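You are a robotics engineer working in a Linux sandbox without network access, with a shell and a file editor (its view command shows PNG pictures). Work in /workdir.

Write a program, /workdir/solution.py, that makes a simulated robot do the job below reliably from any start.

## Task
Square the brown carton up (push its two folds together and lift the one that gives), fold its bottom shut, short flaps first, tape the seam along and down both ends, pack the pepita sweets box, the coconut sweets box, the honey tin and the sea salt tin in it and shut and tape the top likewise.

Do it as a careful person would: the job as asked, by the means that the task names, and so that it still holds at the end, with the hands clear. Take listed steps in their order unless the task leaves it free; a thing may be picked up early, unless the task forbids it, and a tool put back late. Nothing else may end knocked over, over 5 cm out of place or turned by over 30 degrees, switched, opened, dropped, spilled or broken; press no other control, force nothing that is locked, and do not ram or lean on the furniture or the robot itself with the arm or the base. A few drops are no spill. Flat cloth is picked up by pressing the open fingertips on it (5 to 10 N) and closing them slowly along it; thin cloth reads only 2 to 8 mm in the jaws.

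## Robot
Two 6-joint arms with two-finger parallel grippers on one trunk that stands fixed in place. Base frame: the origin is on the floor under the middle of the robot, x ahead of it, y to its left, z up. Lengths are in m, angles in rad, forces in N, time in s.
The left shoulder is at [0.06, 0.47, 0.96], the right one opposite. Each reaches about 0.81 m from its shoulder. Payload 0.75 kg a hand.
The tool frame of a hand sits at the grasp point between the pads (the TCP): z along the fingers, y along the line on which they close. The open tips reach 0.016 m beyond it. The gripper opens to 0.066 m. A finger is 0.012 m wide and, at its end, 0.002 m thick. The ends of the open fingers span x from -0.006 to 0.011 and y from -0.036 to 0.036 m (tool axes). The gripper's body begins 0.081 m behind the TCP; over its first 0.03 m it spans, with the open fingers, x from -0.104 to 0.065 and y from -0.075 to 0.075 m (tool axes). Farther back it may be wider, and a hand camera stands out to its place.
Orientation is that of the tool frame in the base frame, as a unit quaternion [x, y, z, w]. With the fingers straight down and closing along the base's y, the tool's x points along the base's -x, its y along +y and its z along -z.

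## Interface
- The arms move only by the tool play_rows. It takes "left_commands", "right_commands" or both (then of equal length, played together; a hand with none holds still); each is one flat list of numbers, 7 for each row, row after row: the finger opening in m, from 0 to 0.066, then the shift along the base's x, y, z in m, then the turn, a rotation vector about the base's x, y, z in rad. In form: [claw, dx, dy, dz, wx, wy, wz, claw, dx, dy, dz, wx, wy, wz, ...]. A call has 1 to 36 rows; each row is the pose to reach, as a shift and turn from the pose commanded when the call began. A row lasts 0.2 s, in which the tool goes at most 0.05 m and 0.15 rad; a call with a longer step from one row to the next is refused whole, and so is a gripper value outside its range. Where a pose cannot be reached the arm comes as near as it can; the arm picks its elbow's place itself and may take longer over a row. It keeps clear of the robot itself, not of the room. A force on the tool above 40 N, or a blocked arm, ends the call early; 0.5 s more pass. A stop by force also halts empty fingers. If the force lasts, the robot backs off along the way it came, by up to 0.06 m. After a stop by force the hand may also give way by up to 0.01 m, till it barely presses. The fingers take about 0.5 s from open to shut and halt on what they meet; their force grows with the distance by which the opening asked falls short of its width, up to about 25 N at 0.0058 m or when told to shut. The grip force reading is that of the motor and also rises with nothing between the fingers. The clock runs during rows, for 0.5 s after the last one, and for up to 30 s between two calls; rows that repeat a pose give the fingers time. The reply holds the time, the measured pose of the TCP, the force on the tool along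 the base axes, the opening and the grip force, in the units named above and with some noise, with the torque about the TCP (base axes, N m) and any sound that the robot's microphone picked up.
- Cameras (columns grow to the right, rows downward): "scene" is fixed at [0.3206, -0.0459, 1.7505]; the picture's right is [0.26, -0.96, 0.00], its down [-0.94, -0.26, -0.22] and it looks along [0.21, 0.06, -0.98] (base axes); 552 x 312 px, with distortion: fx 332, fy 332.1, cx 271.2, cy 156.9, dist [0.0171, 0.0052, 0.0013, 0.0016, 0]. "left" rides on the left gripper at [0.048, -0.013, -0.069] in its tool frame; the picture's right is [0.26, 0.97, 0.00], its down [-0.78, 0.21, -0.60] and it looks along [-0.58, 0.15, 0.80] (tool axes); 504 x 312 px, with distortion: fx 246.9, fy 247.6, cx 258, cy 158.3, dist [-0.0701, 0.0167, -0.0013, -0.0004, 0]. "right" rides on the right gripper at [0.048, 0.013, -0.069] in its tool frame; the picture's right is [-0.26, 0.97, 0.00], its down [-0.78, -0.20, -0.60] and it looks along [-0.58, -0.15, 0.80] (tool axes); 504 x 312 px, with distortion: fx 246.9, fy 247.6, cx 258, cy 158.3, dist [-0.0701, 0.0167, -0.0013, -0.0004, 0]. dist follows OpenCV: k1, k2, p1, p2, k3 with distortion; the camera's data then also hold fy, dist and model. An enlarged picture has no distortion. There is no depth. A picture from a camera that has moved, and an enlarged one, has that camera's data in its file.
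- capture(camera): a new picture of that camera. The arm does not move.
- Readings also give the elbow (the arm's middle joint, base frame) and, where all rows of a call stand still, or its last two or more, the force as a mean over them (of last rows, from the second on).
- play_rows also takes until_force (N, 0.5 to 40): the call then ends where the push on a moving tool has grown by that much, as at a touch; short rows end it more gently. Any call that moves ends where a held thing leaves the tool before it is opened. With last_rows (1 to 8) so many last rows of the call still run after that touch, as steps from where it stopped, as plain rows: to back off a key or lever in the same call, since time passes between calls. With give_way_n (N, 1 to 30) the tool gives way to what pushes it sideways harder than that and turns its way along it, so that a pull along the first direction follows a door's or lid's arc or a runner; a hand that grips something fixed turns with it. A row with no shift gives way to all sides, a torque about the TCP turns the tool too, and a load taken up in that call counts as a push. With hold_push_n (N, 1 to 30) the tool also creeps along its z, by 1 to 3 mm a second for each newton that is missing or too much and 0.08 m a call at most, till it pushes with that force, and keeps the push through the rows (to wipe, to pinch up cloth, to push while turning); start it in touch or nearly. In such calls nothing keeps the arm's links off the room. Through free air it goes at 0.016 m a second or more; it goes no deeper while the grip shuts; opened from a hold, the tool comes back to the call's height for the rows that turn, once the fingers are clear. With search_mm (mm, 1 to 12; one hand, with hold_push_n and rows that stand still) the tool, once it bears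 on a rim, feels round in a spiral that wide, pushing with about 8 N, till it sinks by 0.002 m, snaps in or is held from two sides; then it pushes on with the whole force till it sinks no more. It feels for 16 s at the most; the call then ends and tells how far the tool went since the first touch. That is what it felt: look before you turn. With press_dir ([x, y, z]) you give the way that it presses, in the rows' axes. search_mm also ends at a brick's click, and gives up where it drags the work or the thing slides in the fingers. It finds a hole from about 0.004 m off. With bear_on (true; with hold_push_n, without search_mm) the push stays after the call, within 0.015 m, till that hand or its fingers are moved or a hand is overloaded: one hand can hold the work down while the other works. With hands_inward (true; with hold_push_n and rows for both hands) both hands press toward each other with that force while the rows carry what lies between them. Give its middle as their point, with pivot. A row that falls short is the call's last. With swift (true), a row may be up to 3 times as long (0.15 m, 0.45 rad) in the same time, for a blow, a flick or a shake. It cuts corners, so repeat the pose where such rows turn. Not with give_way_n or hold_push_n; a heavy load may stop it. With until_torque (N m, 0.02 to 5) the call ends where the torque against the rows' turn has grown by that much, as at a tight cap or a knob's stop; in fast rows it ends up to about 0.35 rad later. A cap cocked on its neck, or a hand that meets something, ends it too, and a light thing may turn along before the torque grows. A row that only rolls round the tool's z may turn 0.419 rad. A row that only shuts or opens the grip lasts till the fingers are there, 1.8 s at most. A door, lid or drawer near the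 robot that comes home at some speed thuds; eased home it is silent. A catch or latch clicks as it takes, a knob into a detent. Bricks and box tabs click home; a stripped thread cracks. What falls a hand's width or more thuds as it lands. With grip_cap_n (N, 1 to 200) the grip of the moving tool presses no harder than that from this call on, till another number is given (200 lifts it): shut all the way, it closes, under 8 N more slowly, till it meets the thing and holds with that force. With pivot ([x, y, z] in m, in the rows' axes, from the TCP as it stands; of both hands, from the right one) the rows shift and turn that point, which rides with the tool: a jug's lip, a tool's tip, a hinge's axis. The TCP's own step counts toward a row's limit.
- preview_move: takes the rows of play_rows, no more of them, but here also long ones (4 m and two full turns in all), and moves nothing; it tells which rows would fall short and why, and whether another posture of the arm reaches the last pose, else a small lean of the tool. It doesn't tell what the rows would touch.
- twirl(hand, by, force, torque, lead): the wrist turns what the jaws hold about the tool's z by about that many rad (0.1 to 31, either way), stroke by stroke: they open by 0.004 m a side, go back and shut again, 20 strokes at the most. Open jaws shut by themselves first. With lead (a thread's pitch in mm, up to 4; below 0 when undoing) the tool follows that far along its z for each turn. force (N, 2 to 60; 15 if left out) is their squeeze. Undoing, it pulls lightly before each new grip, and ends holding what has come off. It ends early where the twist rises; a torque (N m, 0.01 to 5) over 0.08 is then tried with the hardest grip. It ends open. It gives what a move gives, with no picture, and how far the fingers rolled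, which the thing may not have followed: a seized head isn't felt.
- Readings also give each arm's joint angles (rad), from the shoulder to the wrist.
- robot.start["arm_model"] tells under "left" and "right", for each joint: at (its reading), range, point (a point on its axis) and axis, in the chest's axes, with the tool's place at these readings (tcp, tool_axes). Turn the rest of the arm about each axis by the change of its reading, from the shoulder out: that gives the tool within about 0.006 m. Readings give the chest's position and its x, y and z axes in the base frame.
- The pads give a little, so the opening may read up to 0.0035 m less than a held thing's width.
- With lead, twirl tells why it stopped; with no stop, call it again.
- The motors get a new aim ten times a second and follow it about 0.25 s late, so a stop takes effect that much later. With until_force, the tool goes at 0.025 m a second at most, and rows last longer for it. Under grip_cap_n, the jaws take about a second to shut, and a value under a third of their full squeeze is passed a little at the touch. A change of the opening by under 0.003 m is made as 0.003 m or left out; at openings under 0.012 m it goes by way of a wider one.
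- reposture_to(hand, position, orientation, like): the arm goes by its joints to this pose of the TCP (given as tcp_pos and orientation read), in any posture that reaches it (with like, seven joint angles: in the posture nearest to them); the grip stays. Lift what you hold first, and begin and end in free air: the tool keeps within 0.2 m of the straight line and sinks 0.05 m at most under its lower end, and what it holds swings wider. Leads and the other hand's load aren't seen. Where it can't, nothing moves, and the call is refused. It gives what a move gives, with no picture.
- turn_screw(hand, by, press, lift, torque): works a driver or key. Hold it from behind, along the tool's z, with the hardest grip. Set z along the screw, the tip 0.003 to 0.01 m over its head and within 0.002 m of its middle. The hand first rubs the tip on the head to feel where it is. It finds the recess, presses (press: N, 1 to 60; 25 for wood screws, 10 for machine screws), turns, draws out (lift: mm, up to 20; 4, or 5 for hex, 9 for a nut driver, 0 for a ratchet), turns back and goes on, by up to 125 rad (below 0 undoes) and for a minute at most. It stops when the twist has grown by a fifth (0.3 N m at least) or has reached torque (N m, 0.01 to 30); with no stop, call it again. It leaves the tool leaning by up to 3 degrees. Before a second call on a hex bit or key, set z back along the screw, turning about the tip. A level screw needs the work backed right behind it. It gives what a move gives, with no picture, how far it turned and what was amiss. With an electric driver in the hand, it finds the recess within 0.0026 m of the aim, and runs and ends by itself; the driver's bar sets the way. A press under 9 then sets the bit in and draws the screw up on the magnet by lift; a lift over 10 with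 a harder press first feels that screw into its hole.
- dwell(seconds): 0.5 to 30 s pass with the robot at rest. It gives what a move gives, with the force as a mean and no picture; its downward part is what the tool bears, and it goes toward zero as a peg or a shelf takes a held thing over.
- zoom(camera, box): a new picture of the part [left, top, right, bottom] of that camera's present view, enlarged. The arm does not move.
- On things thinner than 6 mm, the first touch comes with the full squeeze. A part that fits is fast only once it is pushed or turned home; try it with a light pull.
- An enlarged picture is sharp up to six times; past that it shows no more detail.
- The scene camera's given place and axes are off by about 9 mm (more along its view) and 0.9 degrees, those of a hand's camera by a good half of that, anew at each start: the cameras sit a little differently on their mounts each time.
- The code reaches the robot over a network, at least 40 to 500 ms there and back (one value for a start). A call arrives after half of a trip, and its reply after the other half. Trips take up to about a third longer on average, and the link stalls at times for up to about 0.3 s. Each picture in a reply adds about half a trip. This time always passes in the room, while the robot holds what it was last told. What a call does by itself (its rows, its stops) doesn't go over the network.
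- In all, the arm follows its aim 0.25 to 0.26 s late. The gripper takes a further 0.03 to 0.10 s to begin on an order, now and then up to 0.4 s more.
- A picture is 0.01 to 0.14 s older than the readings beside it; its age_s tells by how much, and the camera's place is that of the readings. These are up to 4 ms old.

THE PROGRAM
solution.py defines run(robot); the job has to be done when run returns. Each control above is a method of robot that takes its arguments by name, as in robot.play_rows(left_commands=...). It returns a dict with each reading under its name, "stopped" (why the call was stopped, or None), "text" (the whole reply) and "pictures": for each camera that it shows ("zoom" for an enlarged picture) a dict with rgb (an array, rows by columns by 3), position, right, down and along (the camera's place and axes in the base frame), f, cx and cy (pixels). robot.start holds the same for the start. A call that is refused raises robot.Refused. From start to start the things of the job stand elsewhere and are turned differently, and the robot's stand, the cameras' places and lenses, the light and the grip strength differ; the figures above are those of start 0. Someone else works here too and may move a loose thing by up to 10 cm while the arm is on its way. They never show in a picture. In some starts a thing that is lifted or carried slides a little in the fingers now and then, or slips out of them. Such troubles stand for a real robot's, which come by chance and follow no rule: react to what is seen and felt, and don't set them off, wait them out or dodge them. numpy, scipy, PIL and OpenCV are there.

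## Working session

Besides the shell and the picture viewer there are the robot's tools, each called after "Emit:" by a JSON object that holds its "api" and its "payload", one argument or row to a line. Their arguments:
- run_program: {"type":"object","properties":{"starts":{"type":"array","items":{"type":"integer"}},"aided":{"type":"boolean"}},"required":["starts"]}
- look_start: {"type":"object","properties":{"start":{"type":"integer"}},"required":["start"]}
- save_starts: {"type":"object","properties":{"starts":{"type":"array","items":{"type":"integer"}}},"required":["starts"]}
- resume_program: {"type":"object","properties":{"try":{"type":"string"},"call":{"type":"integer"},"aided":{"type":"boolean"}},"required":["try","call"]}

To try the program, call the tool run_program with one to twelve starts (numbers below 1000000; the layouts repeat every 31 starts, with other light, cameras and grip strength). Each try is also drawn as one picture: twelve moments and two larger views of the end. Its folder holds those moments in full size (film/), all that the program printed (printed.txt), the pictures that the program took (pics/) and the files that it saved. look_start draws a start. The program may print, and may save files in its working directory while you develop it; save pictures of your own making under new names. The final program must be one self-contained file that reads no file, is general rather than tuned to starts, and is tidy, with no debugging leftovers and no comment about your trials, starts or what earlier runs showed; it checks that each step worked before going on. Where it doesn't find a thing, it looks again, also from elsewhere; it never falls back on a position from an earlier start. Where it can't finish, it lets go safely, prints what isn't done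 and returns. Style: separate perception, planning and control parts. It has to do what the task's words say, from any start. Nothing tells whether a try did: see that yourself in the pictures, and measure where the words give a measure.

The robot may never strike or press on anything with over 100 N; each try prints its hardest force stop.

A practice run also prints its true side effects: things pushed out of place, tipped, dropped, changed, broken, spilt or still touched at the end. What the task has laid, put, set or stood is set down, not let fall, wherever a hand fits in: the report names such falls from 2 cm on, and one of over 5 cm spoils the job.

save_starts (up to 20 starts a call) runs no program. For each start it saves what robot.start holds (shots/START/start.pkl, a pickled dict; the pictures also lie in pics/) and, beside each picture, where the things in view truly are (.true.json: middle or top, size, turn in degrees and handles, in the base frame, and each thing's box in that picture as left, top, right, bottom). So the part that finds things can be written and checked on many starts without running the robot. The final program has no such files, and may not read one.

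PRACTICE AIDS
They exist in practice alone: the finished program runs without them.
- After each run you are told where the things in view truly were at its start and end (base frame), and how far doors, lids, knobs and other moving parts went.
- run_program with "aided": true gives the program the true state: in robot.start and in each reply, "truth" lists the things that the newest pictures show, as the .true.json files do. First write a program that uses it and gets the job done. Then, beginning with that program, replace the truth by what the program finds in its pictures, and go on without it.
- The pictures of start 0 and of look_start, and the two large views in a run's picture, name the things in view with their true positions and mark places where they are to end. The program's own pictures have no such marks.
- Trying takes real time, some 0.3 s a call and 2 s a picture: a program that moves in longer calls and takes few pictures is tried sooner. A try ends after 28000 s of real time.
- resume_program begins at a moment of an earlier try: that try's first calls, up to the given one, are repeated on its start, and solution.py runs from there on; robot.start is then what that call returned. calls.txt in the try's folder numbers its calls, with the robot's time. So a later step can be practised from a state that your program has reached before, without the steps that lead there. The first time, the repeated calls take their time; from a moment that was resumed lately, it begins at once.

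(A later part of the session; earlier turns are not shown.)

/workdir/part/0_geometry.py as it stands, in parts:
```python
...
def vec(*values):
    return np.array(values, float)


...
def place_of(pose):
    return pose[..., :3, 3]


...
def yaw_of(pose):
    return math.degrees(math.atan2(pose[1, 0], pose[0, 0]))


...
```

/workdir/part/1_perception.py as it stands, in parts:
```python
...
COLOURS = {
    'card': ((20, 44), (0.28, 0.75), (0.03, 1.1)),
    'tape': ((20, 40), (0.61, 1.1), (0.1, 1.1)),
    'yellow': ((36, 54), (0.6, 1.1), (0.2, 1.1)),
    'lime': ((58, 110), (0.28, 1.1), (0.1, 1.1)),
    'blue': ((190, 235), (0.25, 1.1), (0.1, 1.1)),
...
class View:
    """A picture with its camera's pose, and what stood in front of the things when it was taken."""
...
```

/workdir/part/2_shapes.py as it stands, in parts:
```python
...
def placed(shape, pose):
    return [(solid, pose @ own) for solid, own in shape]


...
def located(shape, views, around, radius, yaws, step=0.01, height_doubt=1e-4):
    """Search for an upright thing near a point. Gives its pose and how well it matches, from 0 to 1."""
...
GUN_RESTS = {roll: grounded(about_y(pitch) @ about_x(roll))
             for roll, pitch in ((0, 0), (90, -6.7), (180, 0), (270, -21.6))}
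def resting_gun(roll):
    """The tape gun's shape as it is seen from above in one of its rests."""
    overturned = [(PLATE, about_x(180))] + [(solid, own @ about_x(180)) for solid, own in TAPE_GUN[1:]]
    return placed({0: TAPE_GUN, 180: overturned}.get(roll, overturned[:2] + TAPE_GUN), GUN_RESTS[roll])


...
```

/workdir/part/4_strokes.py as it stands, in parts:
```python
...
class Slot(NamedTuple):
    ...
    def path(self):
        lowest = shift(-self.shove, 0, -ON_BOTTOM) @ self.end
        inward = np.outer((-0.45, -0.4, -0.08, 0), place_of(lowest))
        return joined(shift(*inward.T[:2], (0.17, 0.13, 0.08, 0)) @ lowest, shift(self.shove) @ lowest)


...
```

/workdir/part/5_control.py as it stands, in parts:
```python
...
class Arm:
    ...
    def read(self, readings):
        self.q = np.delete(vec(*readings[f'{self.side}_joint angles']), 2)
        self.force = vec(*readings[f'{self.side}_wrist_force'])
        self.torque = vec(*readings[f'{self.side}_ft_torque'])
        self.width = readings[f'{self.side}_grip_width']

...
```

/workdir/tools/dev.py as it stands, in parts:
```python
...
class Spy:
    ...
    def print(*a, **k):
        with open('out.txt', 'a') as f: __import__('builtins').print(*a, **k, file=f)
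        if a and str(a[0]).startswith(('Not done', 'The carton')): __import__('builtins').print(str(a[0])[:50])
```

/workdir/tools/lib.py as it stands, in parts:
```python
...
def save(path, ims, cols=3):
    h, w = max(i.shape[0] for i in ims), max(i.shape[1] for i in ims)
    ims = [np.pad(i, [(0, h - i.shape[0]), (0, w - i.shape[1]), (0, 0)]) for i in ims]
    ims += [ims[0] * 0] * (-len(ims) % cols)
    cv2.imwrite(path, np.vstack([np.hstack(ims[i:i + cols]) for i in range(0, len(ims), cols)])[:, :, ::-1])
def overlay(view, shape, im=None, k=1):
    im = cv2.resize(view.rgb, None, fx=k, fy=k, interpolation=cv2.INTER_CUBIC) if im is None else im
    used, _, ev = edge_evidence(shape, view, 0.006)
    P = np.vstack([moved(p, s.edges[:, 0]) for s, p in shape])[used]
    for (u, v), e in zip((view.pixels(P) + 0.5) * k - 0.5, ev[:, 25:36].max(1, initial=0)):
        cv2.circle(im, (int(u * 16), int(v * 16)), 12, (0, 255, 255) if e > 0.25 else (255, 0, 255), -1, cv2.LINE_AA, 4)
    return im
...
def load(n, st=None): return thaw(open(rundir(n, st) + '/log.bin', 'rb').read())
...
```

```bash
cd /workdir; cat > /tmp/g.py <<'E'
exec(open('/workdir/tools/lib.py').read())
def V(n,run='091_start22'):
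    p=json.load(open(f'/workdir/runs/{run}/pics/{n}.json')); p['rgb']=cv2.imread(f'/workdir/runs/{run}/pics/{n}.png')[:,:,::-1].copy()
    return View(p,'scene')
ims=[]
for n,pt,rad,step in (('403_zoom',(0.6,-0.45),0.2,0.02),('408_zoom',(0.58,-0.42),0.06,0.01),('524_zoom',(0.6,-0.54),0.2,0.02),('532_zoom',(0.6,-0.54),0.2,0.02)):
    v=V(n)
    for z in (0.759,):
        t=time.time()
        f={r:located(resting_gun(r),[v],vec(*pt,z),rad,range(0,360,15),step) for r in GUN_RESTS}
        print(n,z,{r:(np.round(place_of(p),3).tolist(),round(yaw_of(p)),round(m,2)) for r,(p,m) in f.items()},time.time()-t)
    r=max(f,key=lambda r:f[r][1]); ims.append(overlay(v,placed(resting_gun(r),f[r][0]),k=2))
save('/tmp/v.png',ims,2)
E
python3 /tmp/g.py; sed -n '/^def spotted/,/^def located/p' part/2_shapes.py; grep -n "COLOURS = " -A12 part/1_perception.py
```

```text
403_zoom 0.759 {0: ([0.572, -0.338, 0.759], 167, 0.21), 90: ([0.576, -0.349, 0.759], 178, 0.19), 180: ([0.57, -0.343, 0.759], -173, 0.27), 270: ([0.582, -0.323, 0.759], 165, 0.19)} 0.9706716537475586
408_zoom 0.759 {0: ([0.604, -0.39, 0.759], -168, 0.14), 90: ([0.583, -0.355, 0.759], 174, 0.17), 180: ([0.551, -0.358, 0.759], -171, 0.13), 270: ([0.643, -0.362, 0.759], -12, 0.11)} 0.5893487930297852
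524_zoom 0.759 {0: ([0.683, -0.739, 0.759], -161, 0.23), 90: ([0.725, -0.737, 0.759], -139, 0.23), 180: ([0.796, -0.578, 0.759], -14, 0.2), 270: ([0.639, -0.468, 0.759], 138, 0.17)} 0.767225980758667
532_zoom 0.759 {0: ([0.4, -0.74, 0.759], 0, 0.0), 90: ([0.4, -0.74, 0.759], 0, 0.0), 180: ([0.4, -0.74, 0.759], 0, 0.0), 270: ([0.4, -0.74, 0.759], 0, 0.0)} 0.5149240493774414
def spotted(shape, poses, views):
    """For each of many poses, how well the tops of the shape's solids have their colours there."""
    votes, counts = np.zeros(len(poses)), np.zeros(len(poses))
    for solid, own in shape:
        cells, cell = np.unique(np.round(moved(poses @ own, solid.top) / 0.004).astype(int) @ [1, 1024, 1024 ** 2],
                                return_inverse=True)
        points = (((cells[:, None] + 512 * 1025) // [1, 1024, 1024 ** 2]) % 1024 - [512, 512, 0]) * 0.004
        seen = np.array([view.sees(points) for view in views])
        pixels = [np.clip(np.round(view.pixels(points)), 0, view.size - 1).astype(int).T for view in views]
        match = np.array([view.colour(solid.colour)[v, u] for view, (u, v) in zip(views, pixels)])
        votes += (seen * match).sum(0)[cell].reshape(len(poses), -1).mean(1)
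        counts += seen.sum(0)[cell].reshape(len(poses), -1).mean(1)
    return votes / (counts + 0.25 * len(shape))


STEPS = np.linspace(-1, 1, 61)


def edge_evidence(shape, view, reach):
    """Look across each visible edge of the shape, as far as `reach`, for a step in the picture.

    Gives the edge points' numbers, the directions looked along and how edge-like the picture is at STEPS.
    """
    owner = np.concatenate([[i] * len(solid.edges) for i, (solid, _) in enumerate(shape)])
    points = np.vstack([moved(pose, solid.edges[:, 0]) for solid, pose in shape])
    tangent, one, other = np.vstack([solid.edges[:, 1:] @ pose[:3, :3].T for solid, pose in shape]).swapaxes(0, 1)
    rays = unit(points - view.eye)
    fronts = ((one * rays).sum(1) < 0).astype(int) + ((other * rays).sum(1) < 0)
    across = unit(np.cross(tangent, rays))
    across *= np.sign((across * (one + other)).sum(1))[:, None]
    entries = np.array([solid.entry(pose, view.eye, points + 0.0008 * across) for solid, pose in shape])
    entries[owner, np.arange(len(owner))] = np.inf
    used = np.flatnonzero(((fronts == 1) | (fronts == 2) & ((one * other).sum(1) < 0.5)) & (entries.min(0) > 0.997)
                          & view.sees(points) & (np.abs((tangent * rays).sum(1)) < 0.95))
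    if not len(used):
        return used, np.zeros((0, 3)), np.zeros((0, len(STEPS)))
    colours = np.array([solid.colour for solid, _ in shape])
    backed = (np.isfinite(entries) & (colours[:, None] == colours[owner])).any(0) | (fronts == 2)
    line = points[used, None] + across[used, None] * reach * STEPS[:, None]
    pixels = view.pixels(line)
    out = unit(pixels[:, -1:] - pixels[:, :1])
    rises = sum(sampled(view.smooth, pixels + out + k * out[..., ::-1] * [1, -1]) ** 0.5
                - sampled(view.smooth, pixels - out + k * out[..., ::-1] * [1, -1]) ** 0.5 for k in (-2, 0, 2))
    contrast = (length(rises) / 3) ** 2
    inside, outside = np.zeros((2,) + contrast.shape)
    for colour in set(colours[owner[used]]):
        rows = colours[owner[used]] == colour
        inside[rows], outside[rows] = (sampled(view.colour(colour), (pixels + k * out)[rows]) for k in (-2.5, 2.5))
    likely = np.where(backed[used, None], 0.5 * np.maximum(inside, outside), (0.05 + inside) * (1 - 0.8 * outside))
    likely *= view.sees(line[:, ::10].reshape(-1, 3)).reshape(len(used), -1)[:, (np.arange(len(STEPS)) + 5) // 10]
    peak = cv2.dilate(contrast, np.ones((1, 1 + 2 * round(0.045 / reach))))
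    return used, across[used], likely * contrast / (peak + 0.035 ** 2)


def fitted(model, guess, spread, views, reaches=(0.024, 0.012, 0.006)):
    """Adjust the numbers of model(numbers), a shape, till its edges lie on those in the pictures.

    Gives the numbers, their doubts, and for each solid the sum of its edges' evidence and their count.
    """
    def edge_points(values):
        return np.vstack([moved(pose, solid.edges[:, 0]) for solid, pose in model(values)])

    guess, spread = vec(*guess), vec(*spread)
    scaled = np.zeros(len(guess))
    for reach in reaches:
        numbers = guess + scaled * spread
        shape, points = model(numbers), edge_points(numbers)
        rates = np.stack([edge_points(numbers + step) - points for step in np.diag(spread) * 1e-3], -1) * 1e3
        used, across, evidence = map(np.concatenate, zip(*(edge_evidence(shape, view, reach) for view in views)))
        rates = np.einsum('ni,nik->nk', across, rates[used]) / reach
        change = np.zeros(len(guess))
        for width in np.geomspace(0.45, 0.17, 10):
            now = rates @ change
            near = evidence * np.exp(-0.5 * ((STEPS - now[:, None]) / width) ** 2)
            mass = near.sum(1)
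            weights = mass / (mass + 0.02 / reach) / (4 * width) ** 2
            firmness = (rates.T * weights) @ rates + np.eye(len(guess))
            change = np.linalg.solve(firmness, rates.T @ (weights * (near @ STEPS) / (mass + 1e-9)) - scaled)
        scaled = scaled + change
    owner = np.concatenate([[i] * len(solid.edges) for i, (solid, _) in enumerate(shape)])[used]
    support = np.c_[np.bincount(owner, near.max(1, initial=0), len(shape)), np.bincount(owner, None, len(shape))]
    return guess + scaled * spread, spread * np.sqrt(np.diag(np.linalg.inv(firmness))), support


def located(shape, views, around, radius, yaws, step=0.01, height_doubt=1e-4):
6:COLOURS = {
7-    'card': ((20, 44), (0.28, 0.75), (0.03, 1.1)),
8-    'tape': ((20, 40), (0.61, 1.1), (0.1, 1.1)),
9-    'yellow': ((36, 54), (0.6, 1.1), (0.2, 1.1)),
10-    'lime': ((58, 110), (0.28, 1.1), (0.1, 1.1)),
11-    'blue': ((190, 235), (0.25, 1.1), (0.1, 1.1)),
12-    'pink': ((-30, 16), (0.16, 1.1), (0.1, 1.1)),
13-    'red': ((-12, 15), (0.45, 1.1), (0.1, 1.1)),
14-    'black': ((-200, 200), (-1, 2), (-1, 0.24)),
15-    'steel': ((-150, 60), (-1, 0.22), (0.2, 1.1)),
16-    'table': ((62, 170), (0.05, 0.34), (0.14, 1.1)),
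17-}
18-
```

View /tmp/v.png

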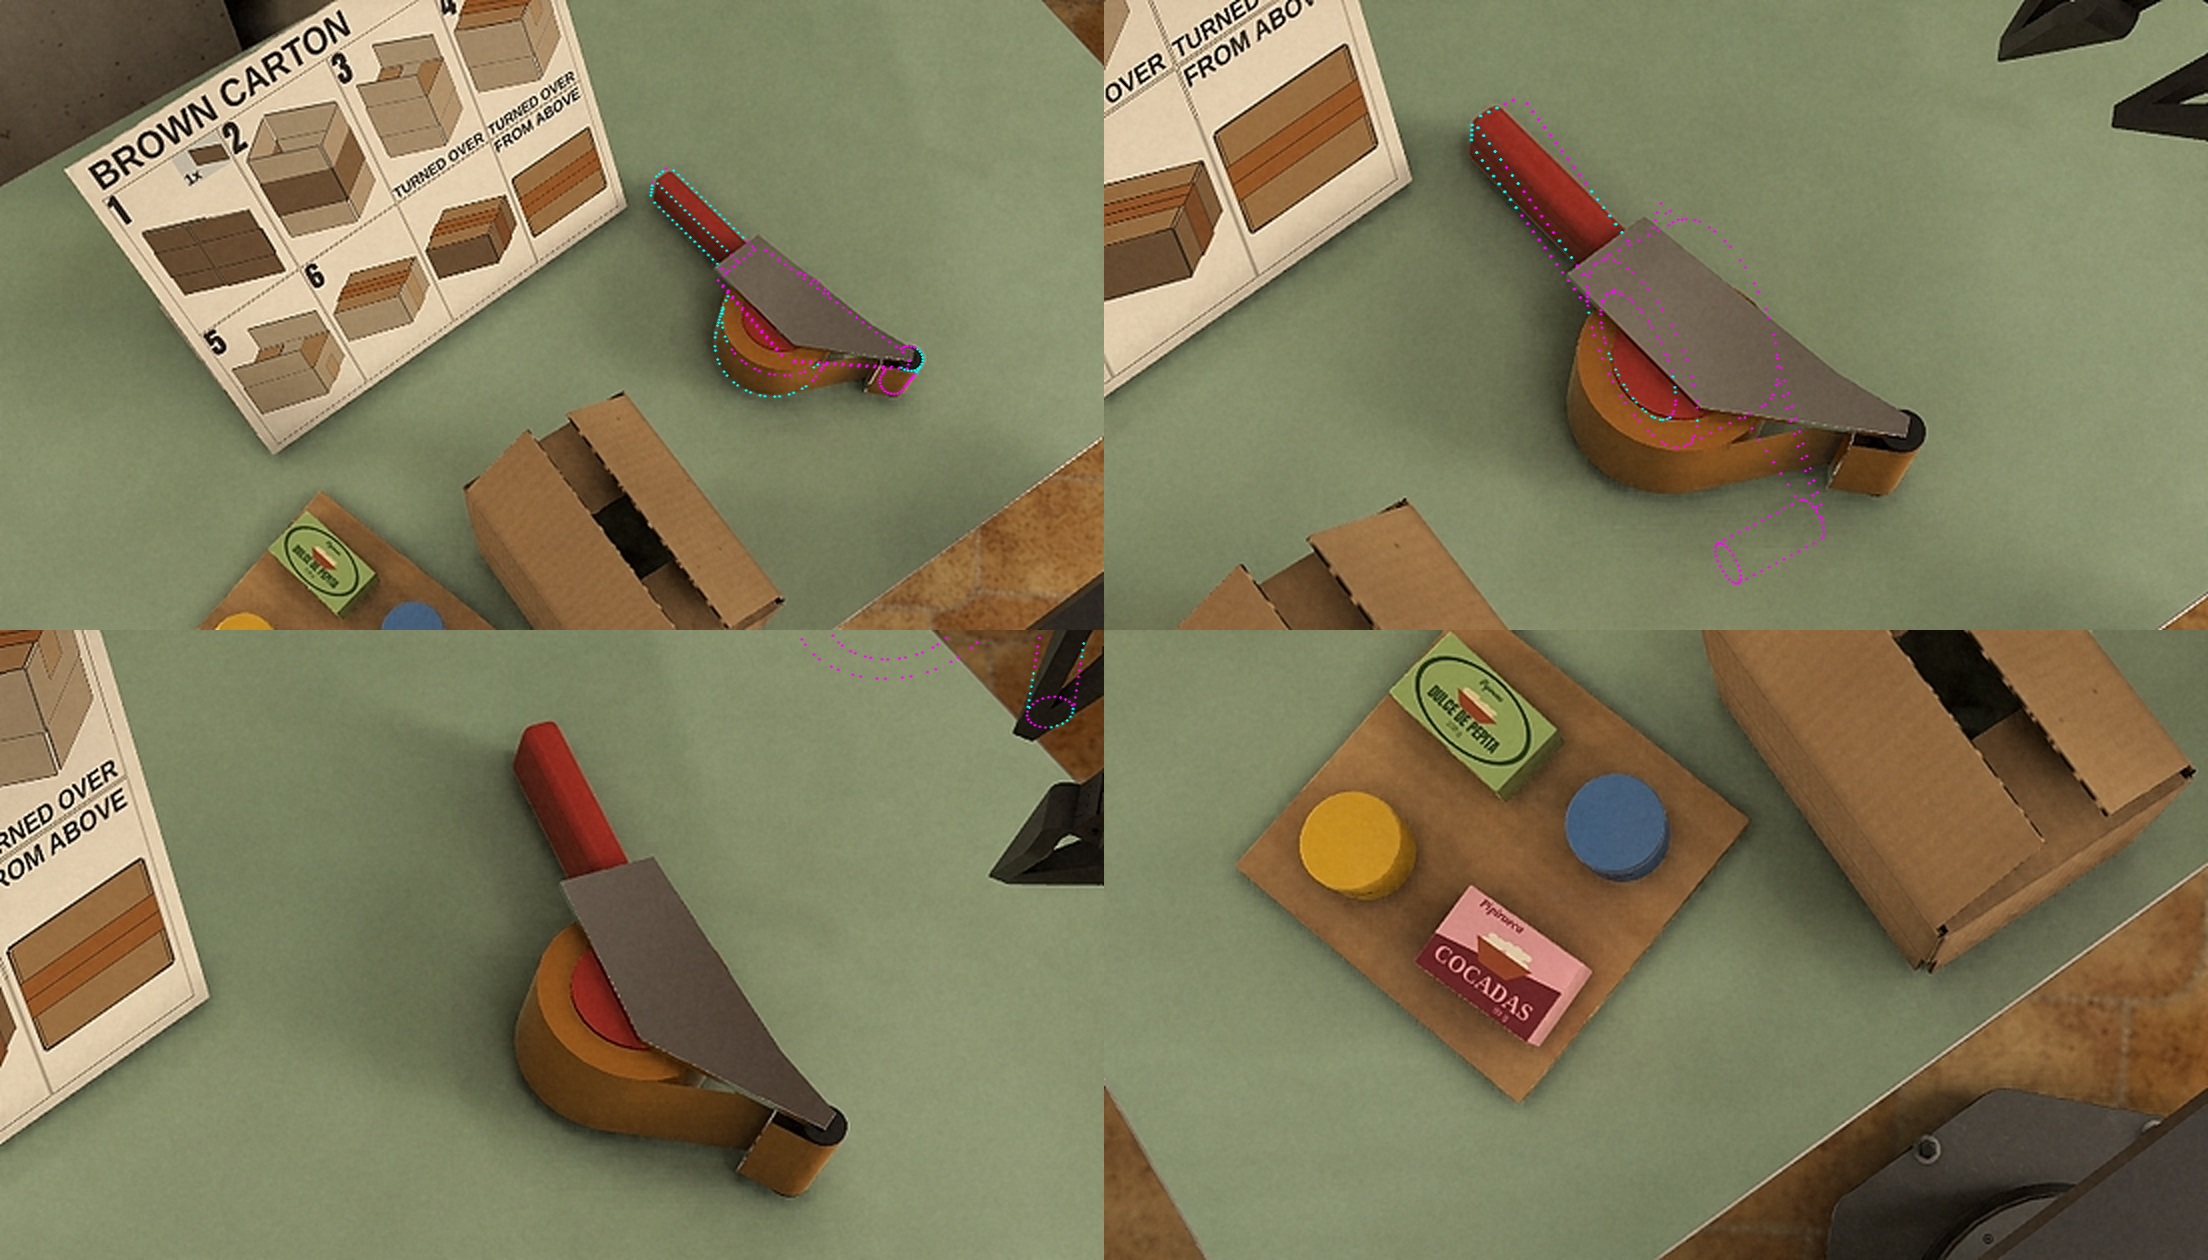

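```bash
cd /workdir; python3 - <<'E'
from PIL import Image
import glob,os,json,numpy as np,cv2
fs=[f for f in sorted(glob.glob('runs/091_start22/pics/*_zoom.png')) if int(os.path.basename(f)[:3])>=385]
# rectify onto table plane
ims=[]
for f in fs:
    p=json.load(open(f[:-3]+'json')); im=cv2.imread(f)
    X,Y=np.meshgrid(np.linspace(0.95,0.2,190),np.linspace(0.1,-0.8,228),indexing='ij')
    P=np.stack([X,Y,0*X+0.76],-1)-p['position']
    z=P@p['along']; u=(P@p['right'])/z*p['f']+p['cx']; v=(P@p['down'])/z*p['f']+p['cy']
    o=cv2.remap(im,u.astype('f'),v.astype('f'),cv2.INTER_AREA); cv2.putText(o,os.path.basename(f)[:3],(2,15),0,0.5,(255,255,255)); ims.append(o)
ims+= [ims[0]*0]*(-len(ims)%8)
cv2.imwrite('/tmp/v.png',np.vstack([np.hstack(ims[i:i+8]) for i in range(0,len(ims),8)]))
for n,pts in (('408_zoom',[(290,160)]),('524_zoom',[(330,180)]),('407_right',[(250,50)]),('389_right',[(150,60)])):
    im=cv2.imread(f'runs/091_start22/pics/{n}.png').astype('f')/255
    for u,v in pts: print(n,im[v-3:v+3,u-3:u+3].mean((0,1))[::-1],cv2.cvtColor(im[v-3:v+3,u-3:u+3].mean((0,1))[None,None],cv2.COLOR_BGR2HSV))
E
grep -n "steel" part/*.py; sed -n '/def retreat/,/^    def [a-z_]*(self/p' part/4z_plans.py; sed -n '120,175p' part/4z_plans.py; sed -n '170,200p' part/4_strokes.py
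```

```text
408_zoom [0.4479302  0.3969498  0.32962954] [[[34.143612    0.26410502  0.4479302 ]]]
524_zoom [0.3493465  0.29771248 0.24978216] [[[28.883995    0.28500158  0.3493465 ]]]
407_right [0.66405225 0.5893247  0.49106756] [[[34.080616    0.26049855  0.66405225]]]
389_right [0.6991288  0.62821347 0.5287581 ] [[[35.02549     0.24368995  0.6991288 ]]]
part/1_perception.py:15:    'steel': ((-150, 60), (-1, 0.22), (0.2, 1.1)),
part/2_shapes.py:255:PLATE = Solid([(-0.028, 0.027), (-0.028, -0.025), (0.07, -0.034), (0.147, 0.041), (0.141, 0.05)], 0.026, 0.029, 'steel')
    def retreat(self, side, pose, opening):
        """The pose to which a hand best goes straight to get clear of whatever it is at."""
        def gain(end):
            path = np.linspace(pose, end, 8)
            q = self.planner.arms[side].kinematics.postures(path)[0]
            gaps = self.planner.clearance(side, q, opening, other_arm=True) if (q[1:, 2] > JOINT_LOW[2]).all() else -1
            return np.minimum(gaps, 0.03).mean() - 0.02 * length(place_of(end - pose))

        return max((raised(backed(pose, back), up) for back in (0, 0.03, 0.07) for up in (0, 0.03, 0.07, 0.15)), key=gain)

    def stroke_ease(self, stroke, path):
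                        for lean in (0, 18, -18, 30, -30) for flap in (RIGHT, NEAR) for roll in (0, 180)],
                       self.pinch_ease, 'shift the carton')

    def gun_room(self, poses):
        return min(self.planner.distances(moved(poses, GUN_CORNERS), ('table', 'tape gun')).min() / 0.03,
                   (poses[..., 0, 3].min() - self.table_front - 0.03) / 0.02)

    def gun_aside(self, gun):
        """A place for the tape gun that leaves more room for the work."""
        def ease(spot):
            return min(self.gun_room(spot), self.ease('right', slid(gun, spot) @ ON_HANDLE, 0.05, ['tape gun']))

        spots = [spun(gun, dx, dy, 0) for dy in (-0.11, -0.08, -0.05) for dx in (0, -0.04, 0.04)]
        return easiest(spots, ease, 'move the tape gun')

    def hoisting_spot(self, gun, carton_pose):
        """Where to slide the tape gun so that it can be hoisted and carried through the whole stroke."""
        def eases(spot):
            there, back = carrying_gun(spot, carton_pose)
            yield self.gun_room(slid(gun, spot, 4)[1:])
            yield self.ease('right', joined(slid(gun, spot), hoisting(spot)) @ ON_HANDLE, 0.03, ['tape gun'])
            yield 2 * self.ease('right', there, 0.03, ['tape gun'], CARRIED_GUN)
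            yield 2 * self.ease('right', back, 0.03, ['tape gun'], CARRIED_GUN)
            yield 4 * self.ease('right', joined(hoisting(spot) @ ON_HANDLE, there, carton_pose @ taping(), back),
                                0.03, ['tape gun', 'carton'])

        spots = grid(np.arange(0.34, 0.59, 0.04), np.arange(-0.68, -0.35, 0.04), gun[2, 3], (-30, -15, 0, 15))
        return easiest([gun] + by_nearness(spots, gun), lambda spot: least(eases(spot)), 'take up the tape gun')

    def righting_gun(self, gun, roll, place):
        """The spot near its place to which a fallen tape gun is slid by its handle, and the right hand's path.

        A gun that is tipped rolls back until its handle touches down, for which that has to be over the table.
        """
        x = max(place[0, 3], self.table_front + 0.25 * bool(roll))
        spots = grid(x + vec(0, -0.03, 0.03), place[1, 3] + vec(0, 0.04, -0.04, 0.08), gun[2, 3], (0, -15, 15))
        return easiest(((spot, righting(gun, roll, spot, tip, aimed(0, pitch, turn))) for spot in spots
                        if self.gun_room(slid(gun, spot)[3:] @ GUN_RESTS[roll]) > 0
                        for tip in TIPPING[roll] for pitch in (90, 70, 110, 50) for turn in (0, 180)),
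                       lambda way: 2 * self.ease('right', joined(backed(way[1][0], 0.06), way[1]), 0.04, ['tape gun']),
                       'take the tape gun by its handle')

    def drawing_gun(self, gun, roll, place):
        """The right hand's path as it presses on a fallen tape gun and draws it toward its place."""
        resting = gun @ GUN_RESTS[roll]
        top = np.r_[place_of(resting @ TAPE_GUN[0][1])[:2], moved(resting, GUN_CORNERS)[:, 2].max()]
        outward, onward = (math.degrees(math.atan2(way[1], way[0])) for way in (
            top - place_of(self.planner.arms['right'].kinematics.mount), place_of(place - gun)))
        steps = [at(0.1 * about_z(onward + aside)[:3, 0]) for aside in (0, 30, -30, 60, -60)]
        return easiest([joined(np.eye(4), step) @ at(top) @ aimed(outward, pitch) for step in steps
                        if self.gun_room(step @ resting) > 0 for pitch in range(70, 10, -10)],
                       lambda path: 2 * self.ease('right', hovering(path), 0.035, ['tape gun']), 'get at the tape gun')

    def tape_legs(self, carton_pose):
        def ease(flatter):
            return 4 * self.stroke_ease(STROKES['tape the seam'], carton_pose @ taping(flatter))
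    roll = np.r_[0:85:7, 90]
    turns = about_x(roll) @ about_z(-np.interp(roll, (0, 40, 90), (0, 45, 70)))
    foot = ROLLER @ shift(z=-GUN_HALF_THICK)
    lift = ROLLER_RADIUS * length(turns[:, :2, 2]) + 0.04 * (roll == 90)
    return gun @ foot @ shift(z=lift) @ turns @ inverse(foot)


# For each of the tape gun's rests: by how much it may be rolled on, so that it tips over toward its plate.
TIPPING = {0: [0], 90: [-50, -42], 180: [82, 75], 270: [50, 42]}


def righting(gun, roll, spot, tip, hand):
    """A hand's path as it holds the handle of a tape gun in one of its rests, slides it to a spot and tips it."""
    rest = GUN_RESTS[roll]
    hold = inverse(rest) @ at(place_of(rest @ IN_FINGERS) - vec(0.015, 0, 0.012)) @ hand
    return joined(slid(gun, spot) @ rest, spot @ grounded(about_x(np.linspace(0, tip, 7)) @ rest)) @ hold


def roller_at(x, z, pitch):
    """The tape gun's pose in the carton's frame, its roller at x along the seam and z over the shut face."""
    y = np.interp(x, (-0.11, -0.09), (0.004, 0))      # on the near wall the roller is forced to the right
    return shift(x, y, z + HALF_HIGH + 0.003) @ about_y(pitch) @ about_x(90) @ inverse(ROLLER)


def tape_legs(flatter=0):
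    """The legs of the tape gun's stroke, with the roller's places as for roller_at.

    A gun that is held flatter bears harder on the near wall, but asks more of the arm's reach.
    """
    upper, middle, lower = 34 - flatter * vec(1, 0.7, 0.3)
    return {'beside': [(0.06, 0.035, 72)],
```

View /tmp/v.png

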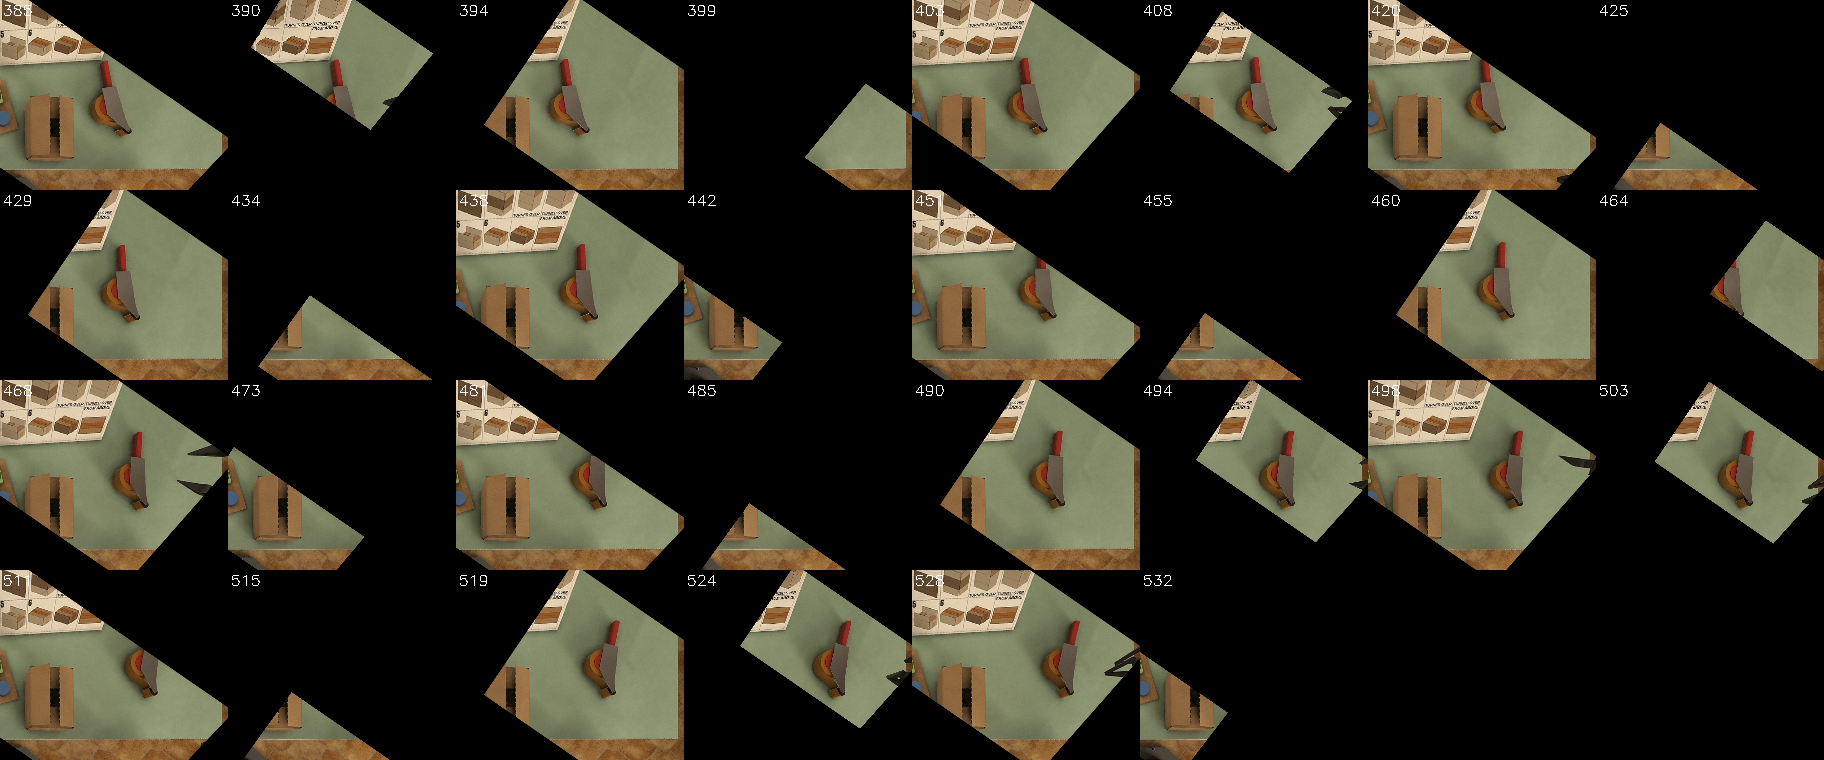

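```bash
cd /workdir; grep -l "fallen" runs/*/out.txt; for f in $(grep -l "fallen" runs/*/out.txt); do echo $f; grep -o "fallen [0-9]* \[.*" $f | cut -c1-120 | head -12; done; cat > /tmp/g.py <<'E'
exec(open('/workdir/tools/lib.py').read())
def V(n,run='091_start22'):
    p=json.load(open(f'/workdir/runs/{run}/pics/{n}.json')); p['rgb']=cv2.imread(f'/workdir/runs/{run}/pics/{n}.png')[:,:,::-1].copy()
    return View(p,'scene')
ims=[]
for sat in (0.22,0.34,0.42):
  COLOURS['steel']=((-150,60),(-1,sat),(0.2,1.1))
  for n,pt,rad,step in (('385_zoom',(0.5,-0.3),0.3,0.02),('403_zoom',(0.6,-0.45),0.3,0.02),('408_zoom',(0.57,-0.35),0.06,0.01),('524_zoom',(0.58,-0.5),0.06,0.01)):
    v=V(n)
    f={r:located(resting_gun(r),[v],vec(*pt,0.759),rad,range(0,360,15),step) for r in GUN_RESTS}
    print(sat,n,{r:(np.round(place_of(p)[:2],3).tolist(),round(yaw_of(p)),round(m,2)) for r,(p,m) in f.items()})
    r=max(f,key=lambda r:f[r][1])
    if sat==0.34: ims.append(overlay(v,placed(resting_gun(r),f[r][0]),k=2))
save('/tmp/v.png',ims,2)
E
python3 /tmp/g.py
```

```text
runs/087_start9/out.txt
runs/088_start9/out.txt
runs/087_start9/out.txt
fallen 180 [ 0.592 -0.522  0.759] 69 ['0.15', '0.26', '0.42', '0.22']
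fallen 180 [ 0.591 -0.524  0.759] 69 ['0.19', '0.23', '0.39', '0.21']
fallen 270 [ 0.487 -0.656  0.759] -10 ['0.26', '0.20', '0.23', '0.29']
fallen 270 [ 0.486 -0.661  0.759] -1 ['0.24', '0.30', '0.16', '0.33']
fallen 90 [ 0.489 -0.66   0.759] -0 ['0.15', '0.27', '0.15', '0.16']
fallen 270 [ 0.487 -0.663  0.759] 1 ['0.26', '0.23', '0.15', '0.33']
fallen 0 [ 0.488 -0.653  0.759] -13 ['0.31', '0.24', '0.21', '0.23']
fallen 270 [ 0.486 -0.661  0.759] -4 ['0.28', '0.23', '0.18', '0.28']
fallen 270 [ 0.487 -0.662  0.759] -1 ['0.27', '0.23', '0.19', '0.32']
fallen 270 [ 0.487 -0.662  0.759] 1 ['0.30', '0.23', '0.15', '0.30']
fallen 270 [ 0.487 -0.662  0.759] -0 ['0.27', '0.24', '0.13', '0.33']
fallen 270 [ 0.486 -0.662  0.759] -3 ['0.28', '0.25', '0.19', '0.32']
runs/088_start9/out.txt
fallen 180 [ 0.592 -0.521  0.759] 69 ['0.14', '0.26', '0.42', '0.23']
fallen 180 [ 0.591 -0.524  0.759] 69 ['0.20', '0.23', '0.40', '0.21']
fallen 270 [ 0.646 -0.6    0.759] -15 ['0.29', '0.26', '0.13', '0.47']
fallen 270 [ 0.645 -0.6    0.759] -15 ['0.26', '0.23', '0.19', '0.46']
fallen 0 [ 0.666 -0.702  0.759] -47 ['0.58', '0.21', '0.17', '0.19']
fallen 0 [ 0.666 -0.702  0.759] -47 ['0.60', '0.21', '0.24', '0.22']
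fallen 0 [ 0.568 -0.665  0.759] -0 ['0.63', '0.20', '0.13', '0.25']
fallen 0 [ 0.568 -0.665  0.759] -0 ['0.59', '0.19', '0.22', '0.23']
0.22 385_zoom {0: ([0.723, -0.29], 9, 0.28), 90: ([0.251, -0.584], 133, 0.11), 180: ([0.215, -0.557], 88, 0.21), 270: ([0.567, -0.3], 169, 0.17)}
0.22 403_zoom {0: ([0.296, -0.173], 43, 0.21), 90: ([0.576, -0.349], 178, 0.19), 180: ([0.57, -0.343], -173, 0.27), 270: ([0.582, -0.323], 165, 0.19)}
0.22 408_zoom {0: ([0.604, -0.39], -168, 0.14), 90: ([0.584, -0.355], 174, 0.17), 180: ([0.603, -0.342], -178, 0.13), 270: ([0.594, -0.307], 153, 0.15)}
0.22 524_zoom {0: ([0.613, -0.491], 146, 0.19), 90: ([0.618, -0.502], 155, 0.17), 180: ([0.611, -0.495], 166, 0.25), 270: ([0.639, -0.468], 138, 0.17)}
0.34 385_zoom {0: ([0.723, -0.29], 9, 0.28), 90: ([0.565, -0.325], -179, 0.23), 180: ([0.216, -0.563], 88, 0.21), 270: ([0.477, -0.336], 32, 0.15)}
0.34 403_zoom {0: ([0.296, -0.173], 43, 0.21), 90: ([0.579, -0.348], 177, 0.23), 180: ([0.572, -0.345], -171, 0.35), 270: ([0.495, -0.353], 29, 0.17)}
0.34 408_zoom {0: ([0.604, -0.39], -168, 0.14), 90: ([0.582, -0.355], 174, 0.2), 180: ([0.577, -0.352], -172, 0.3), 270: ([0.581, -0.372], -173, 0.17)}
0.34 524_zoom {0: ([0.613, -0.491], 146, 0.19), 90: ([0.619, -0.504], 159, 0.19), 180: ([0.613, -0.498], 168, 0.28), 270: ([0.639, -0.468], 138, 0.18)}
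0.42 385_zoom {0: ([0.723, -0.29], 9, 0.28), 90: ([0.565, -0.325], -179, 0.23), 180: ([0.215, -0.559], 88, 0.22), 270: ([0.478, -0.336], 32, 0.15)}
0.42 403_zoom {0: ([0.296, -0.173], 43, 0.21), 90: ([0.579, -0.347], 177, 0.24), 180: ([0.572, -0.345], -171, 0.35), 270: ([0.495, -0.353], 28, 0.17)}
0.42 408_zoom {0: ([0.604, -0.39], -168, 0.14), 90: ([0.582, -0.355], 174, 0.2), 180: ([0.577, -0.352], -172, 0.31), 270: ([0.581, -0.372], -173, 0.17)}
0.42 524_zoom {0: ([0.613, -0.491], 146, 0.19), 90: ([0.619, -0.504], 159, 0.2), 180: ([0.613, -0.498], 168, 0.3), 270: ([0.639, -0.469], 138, 0.17)}
```

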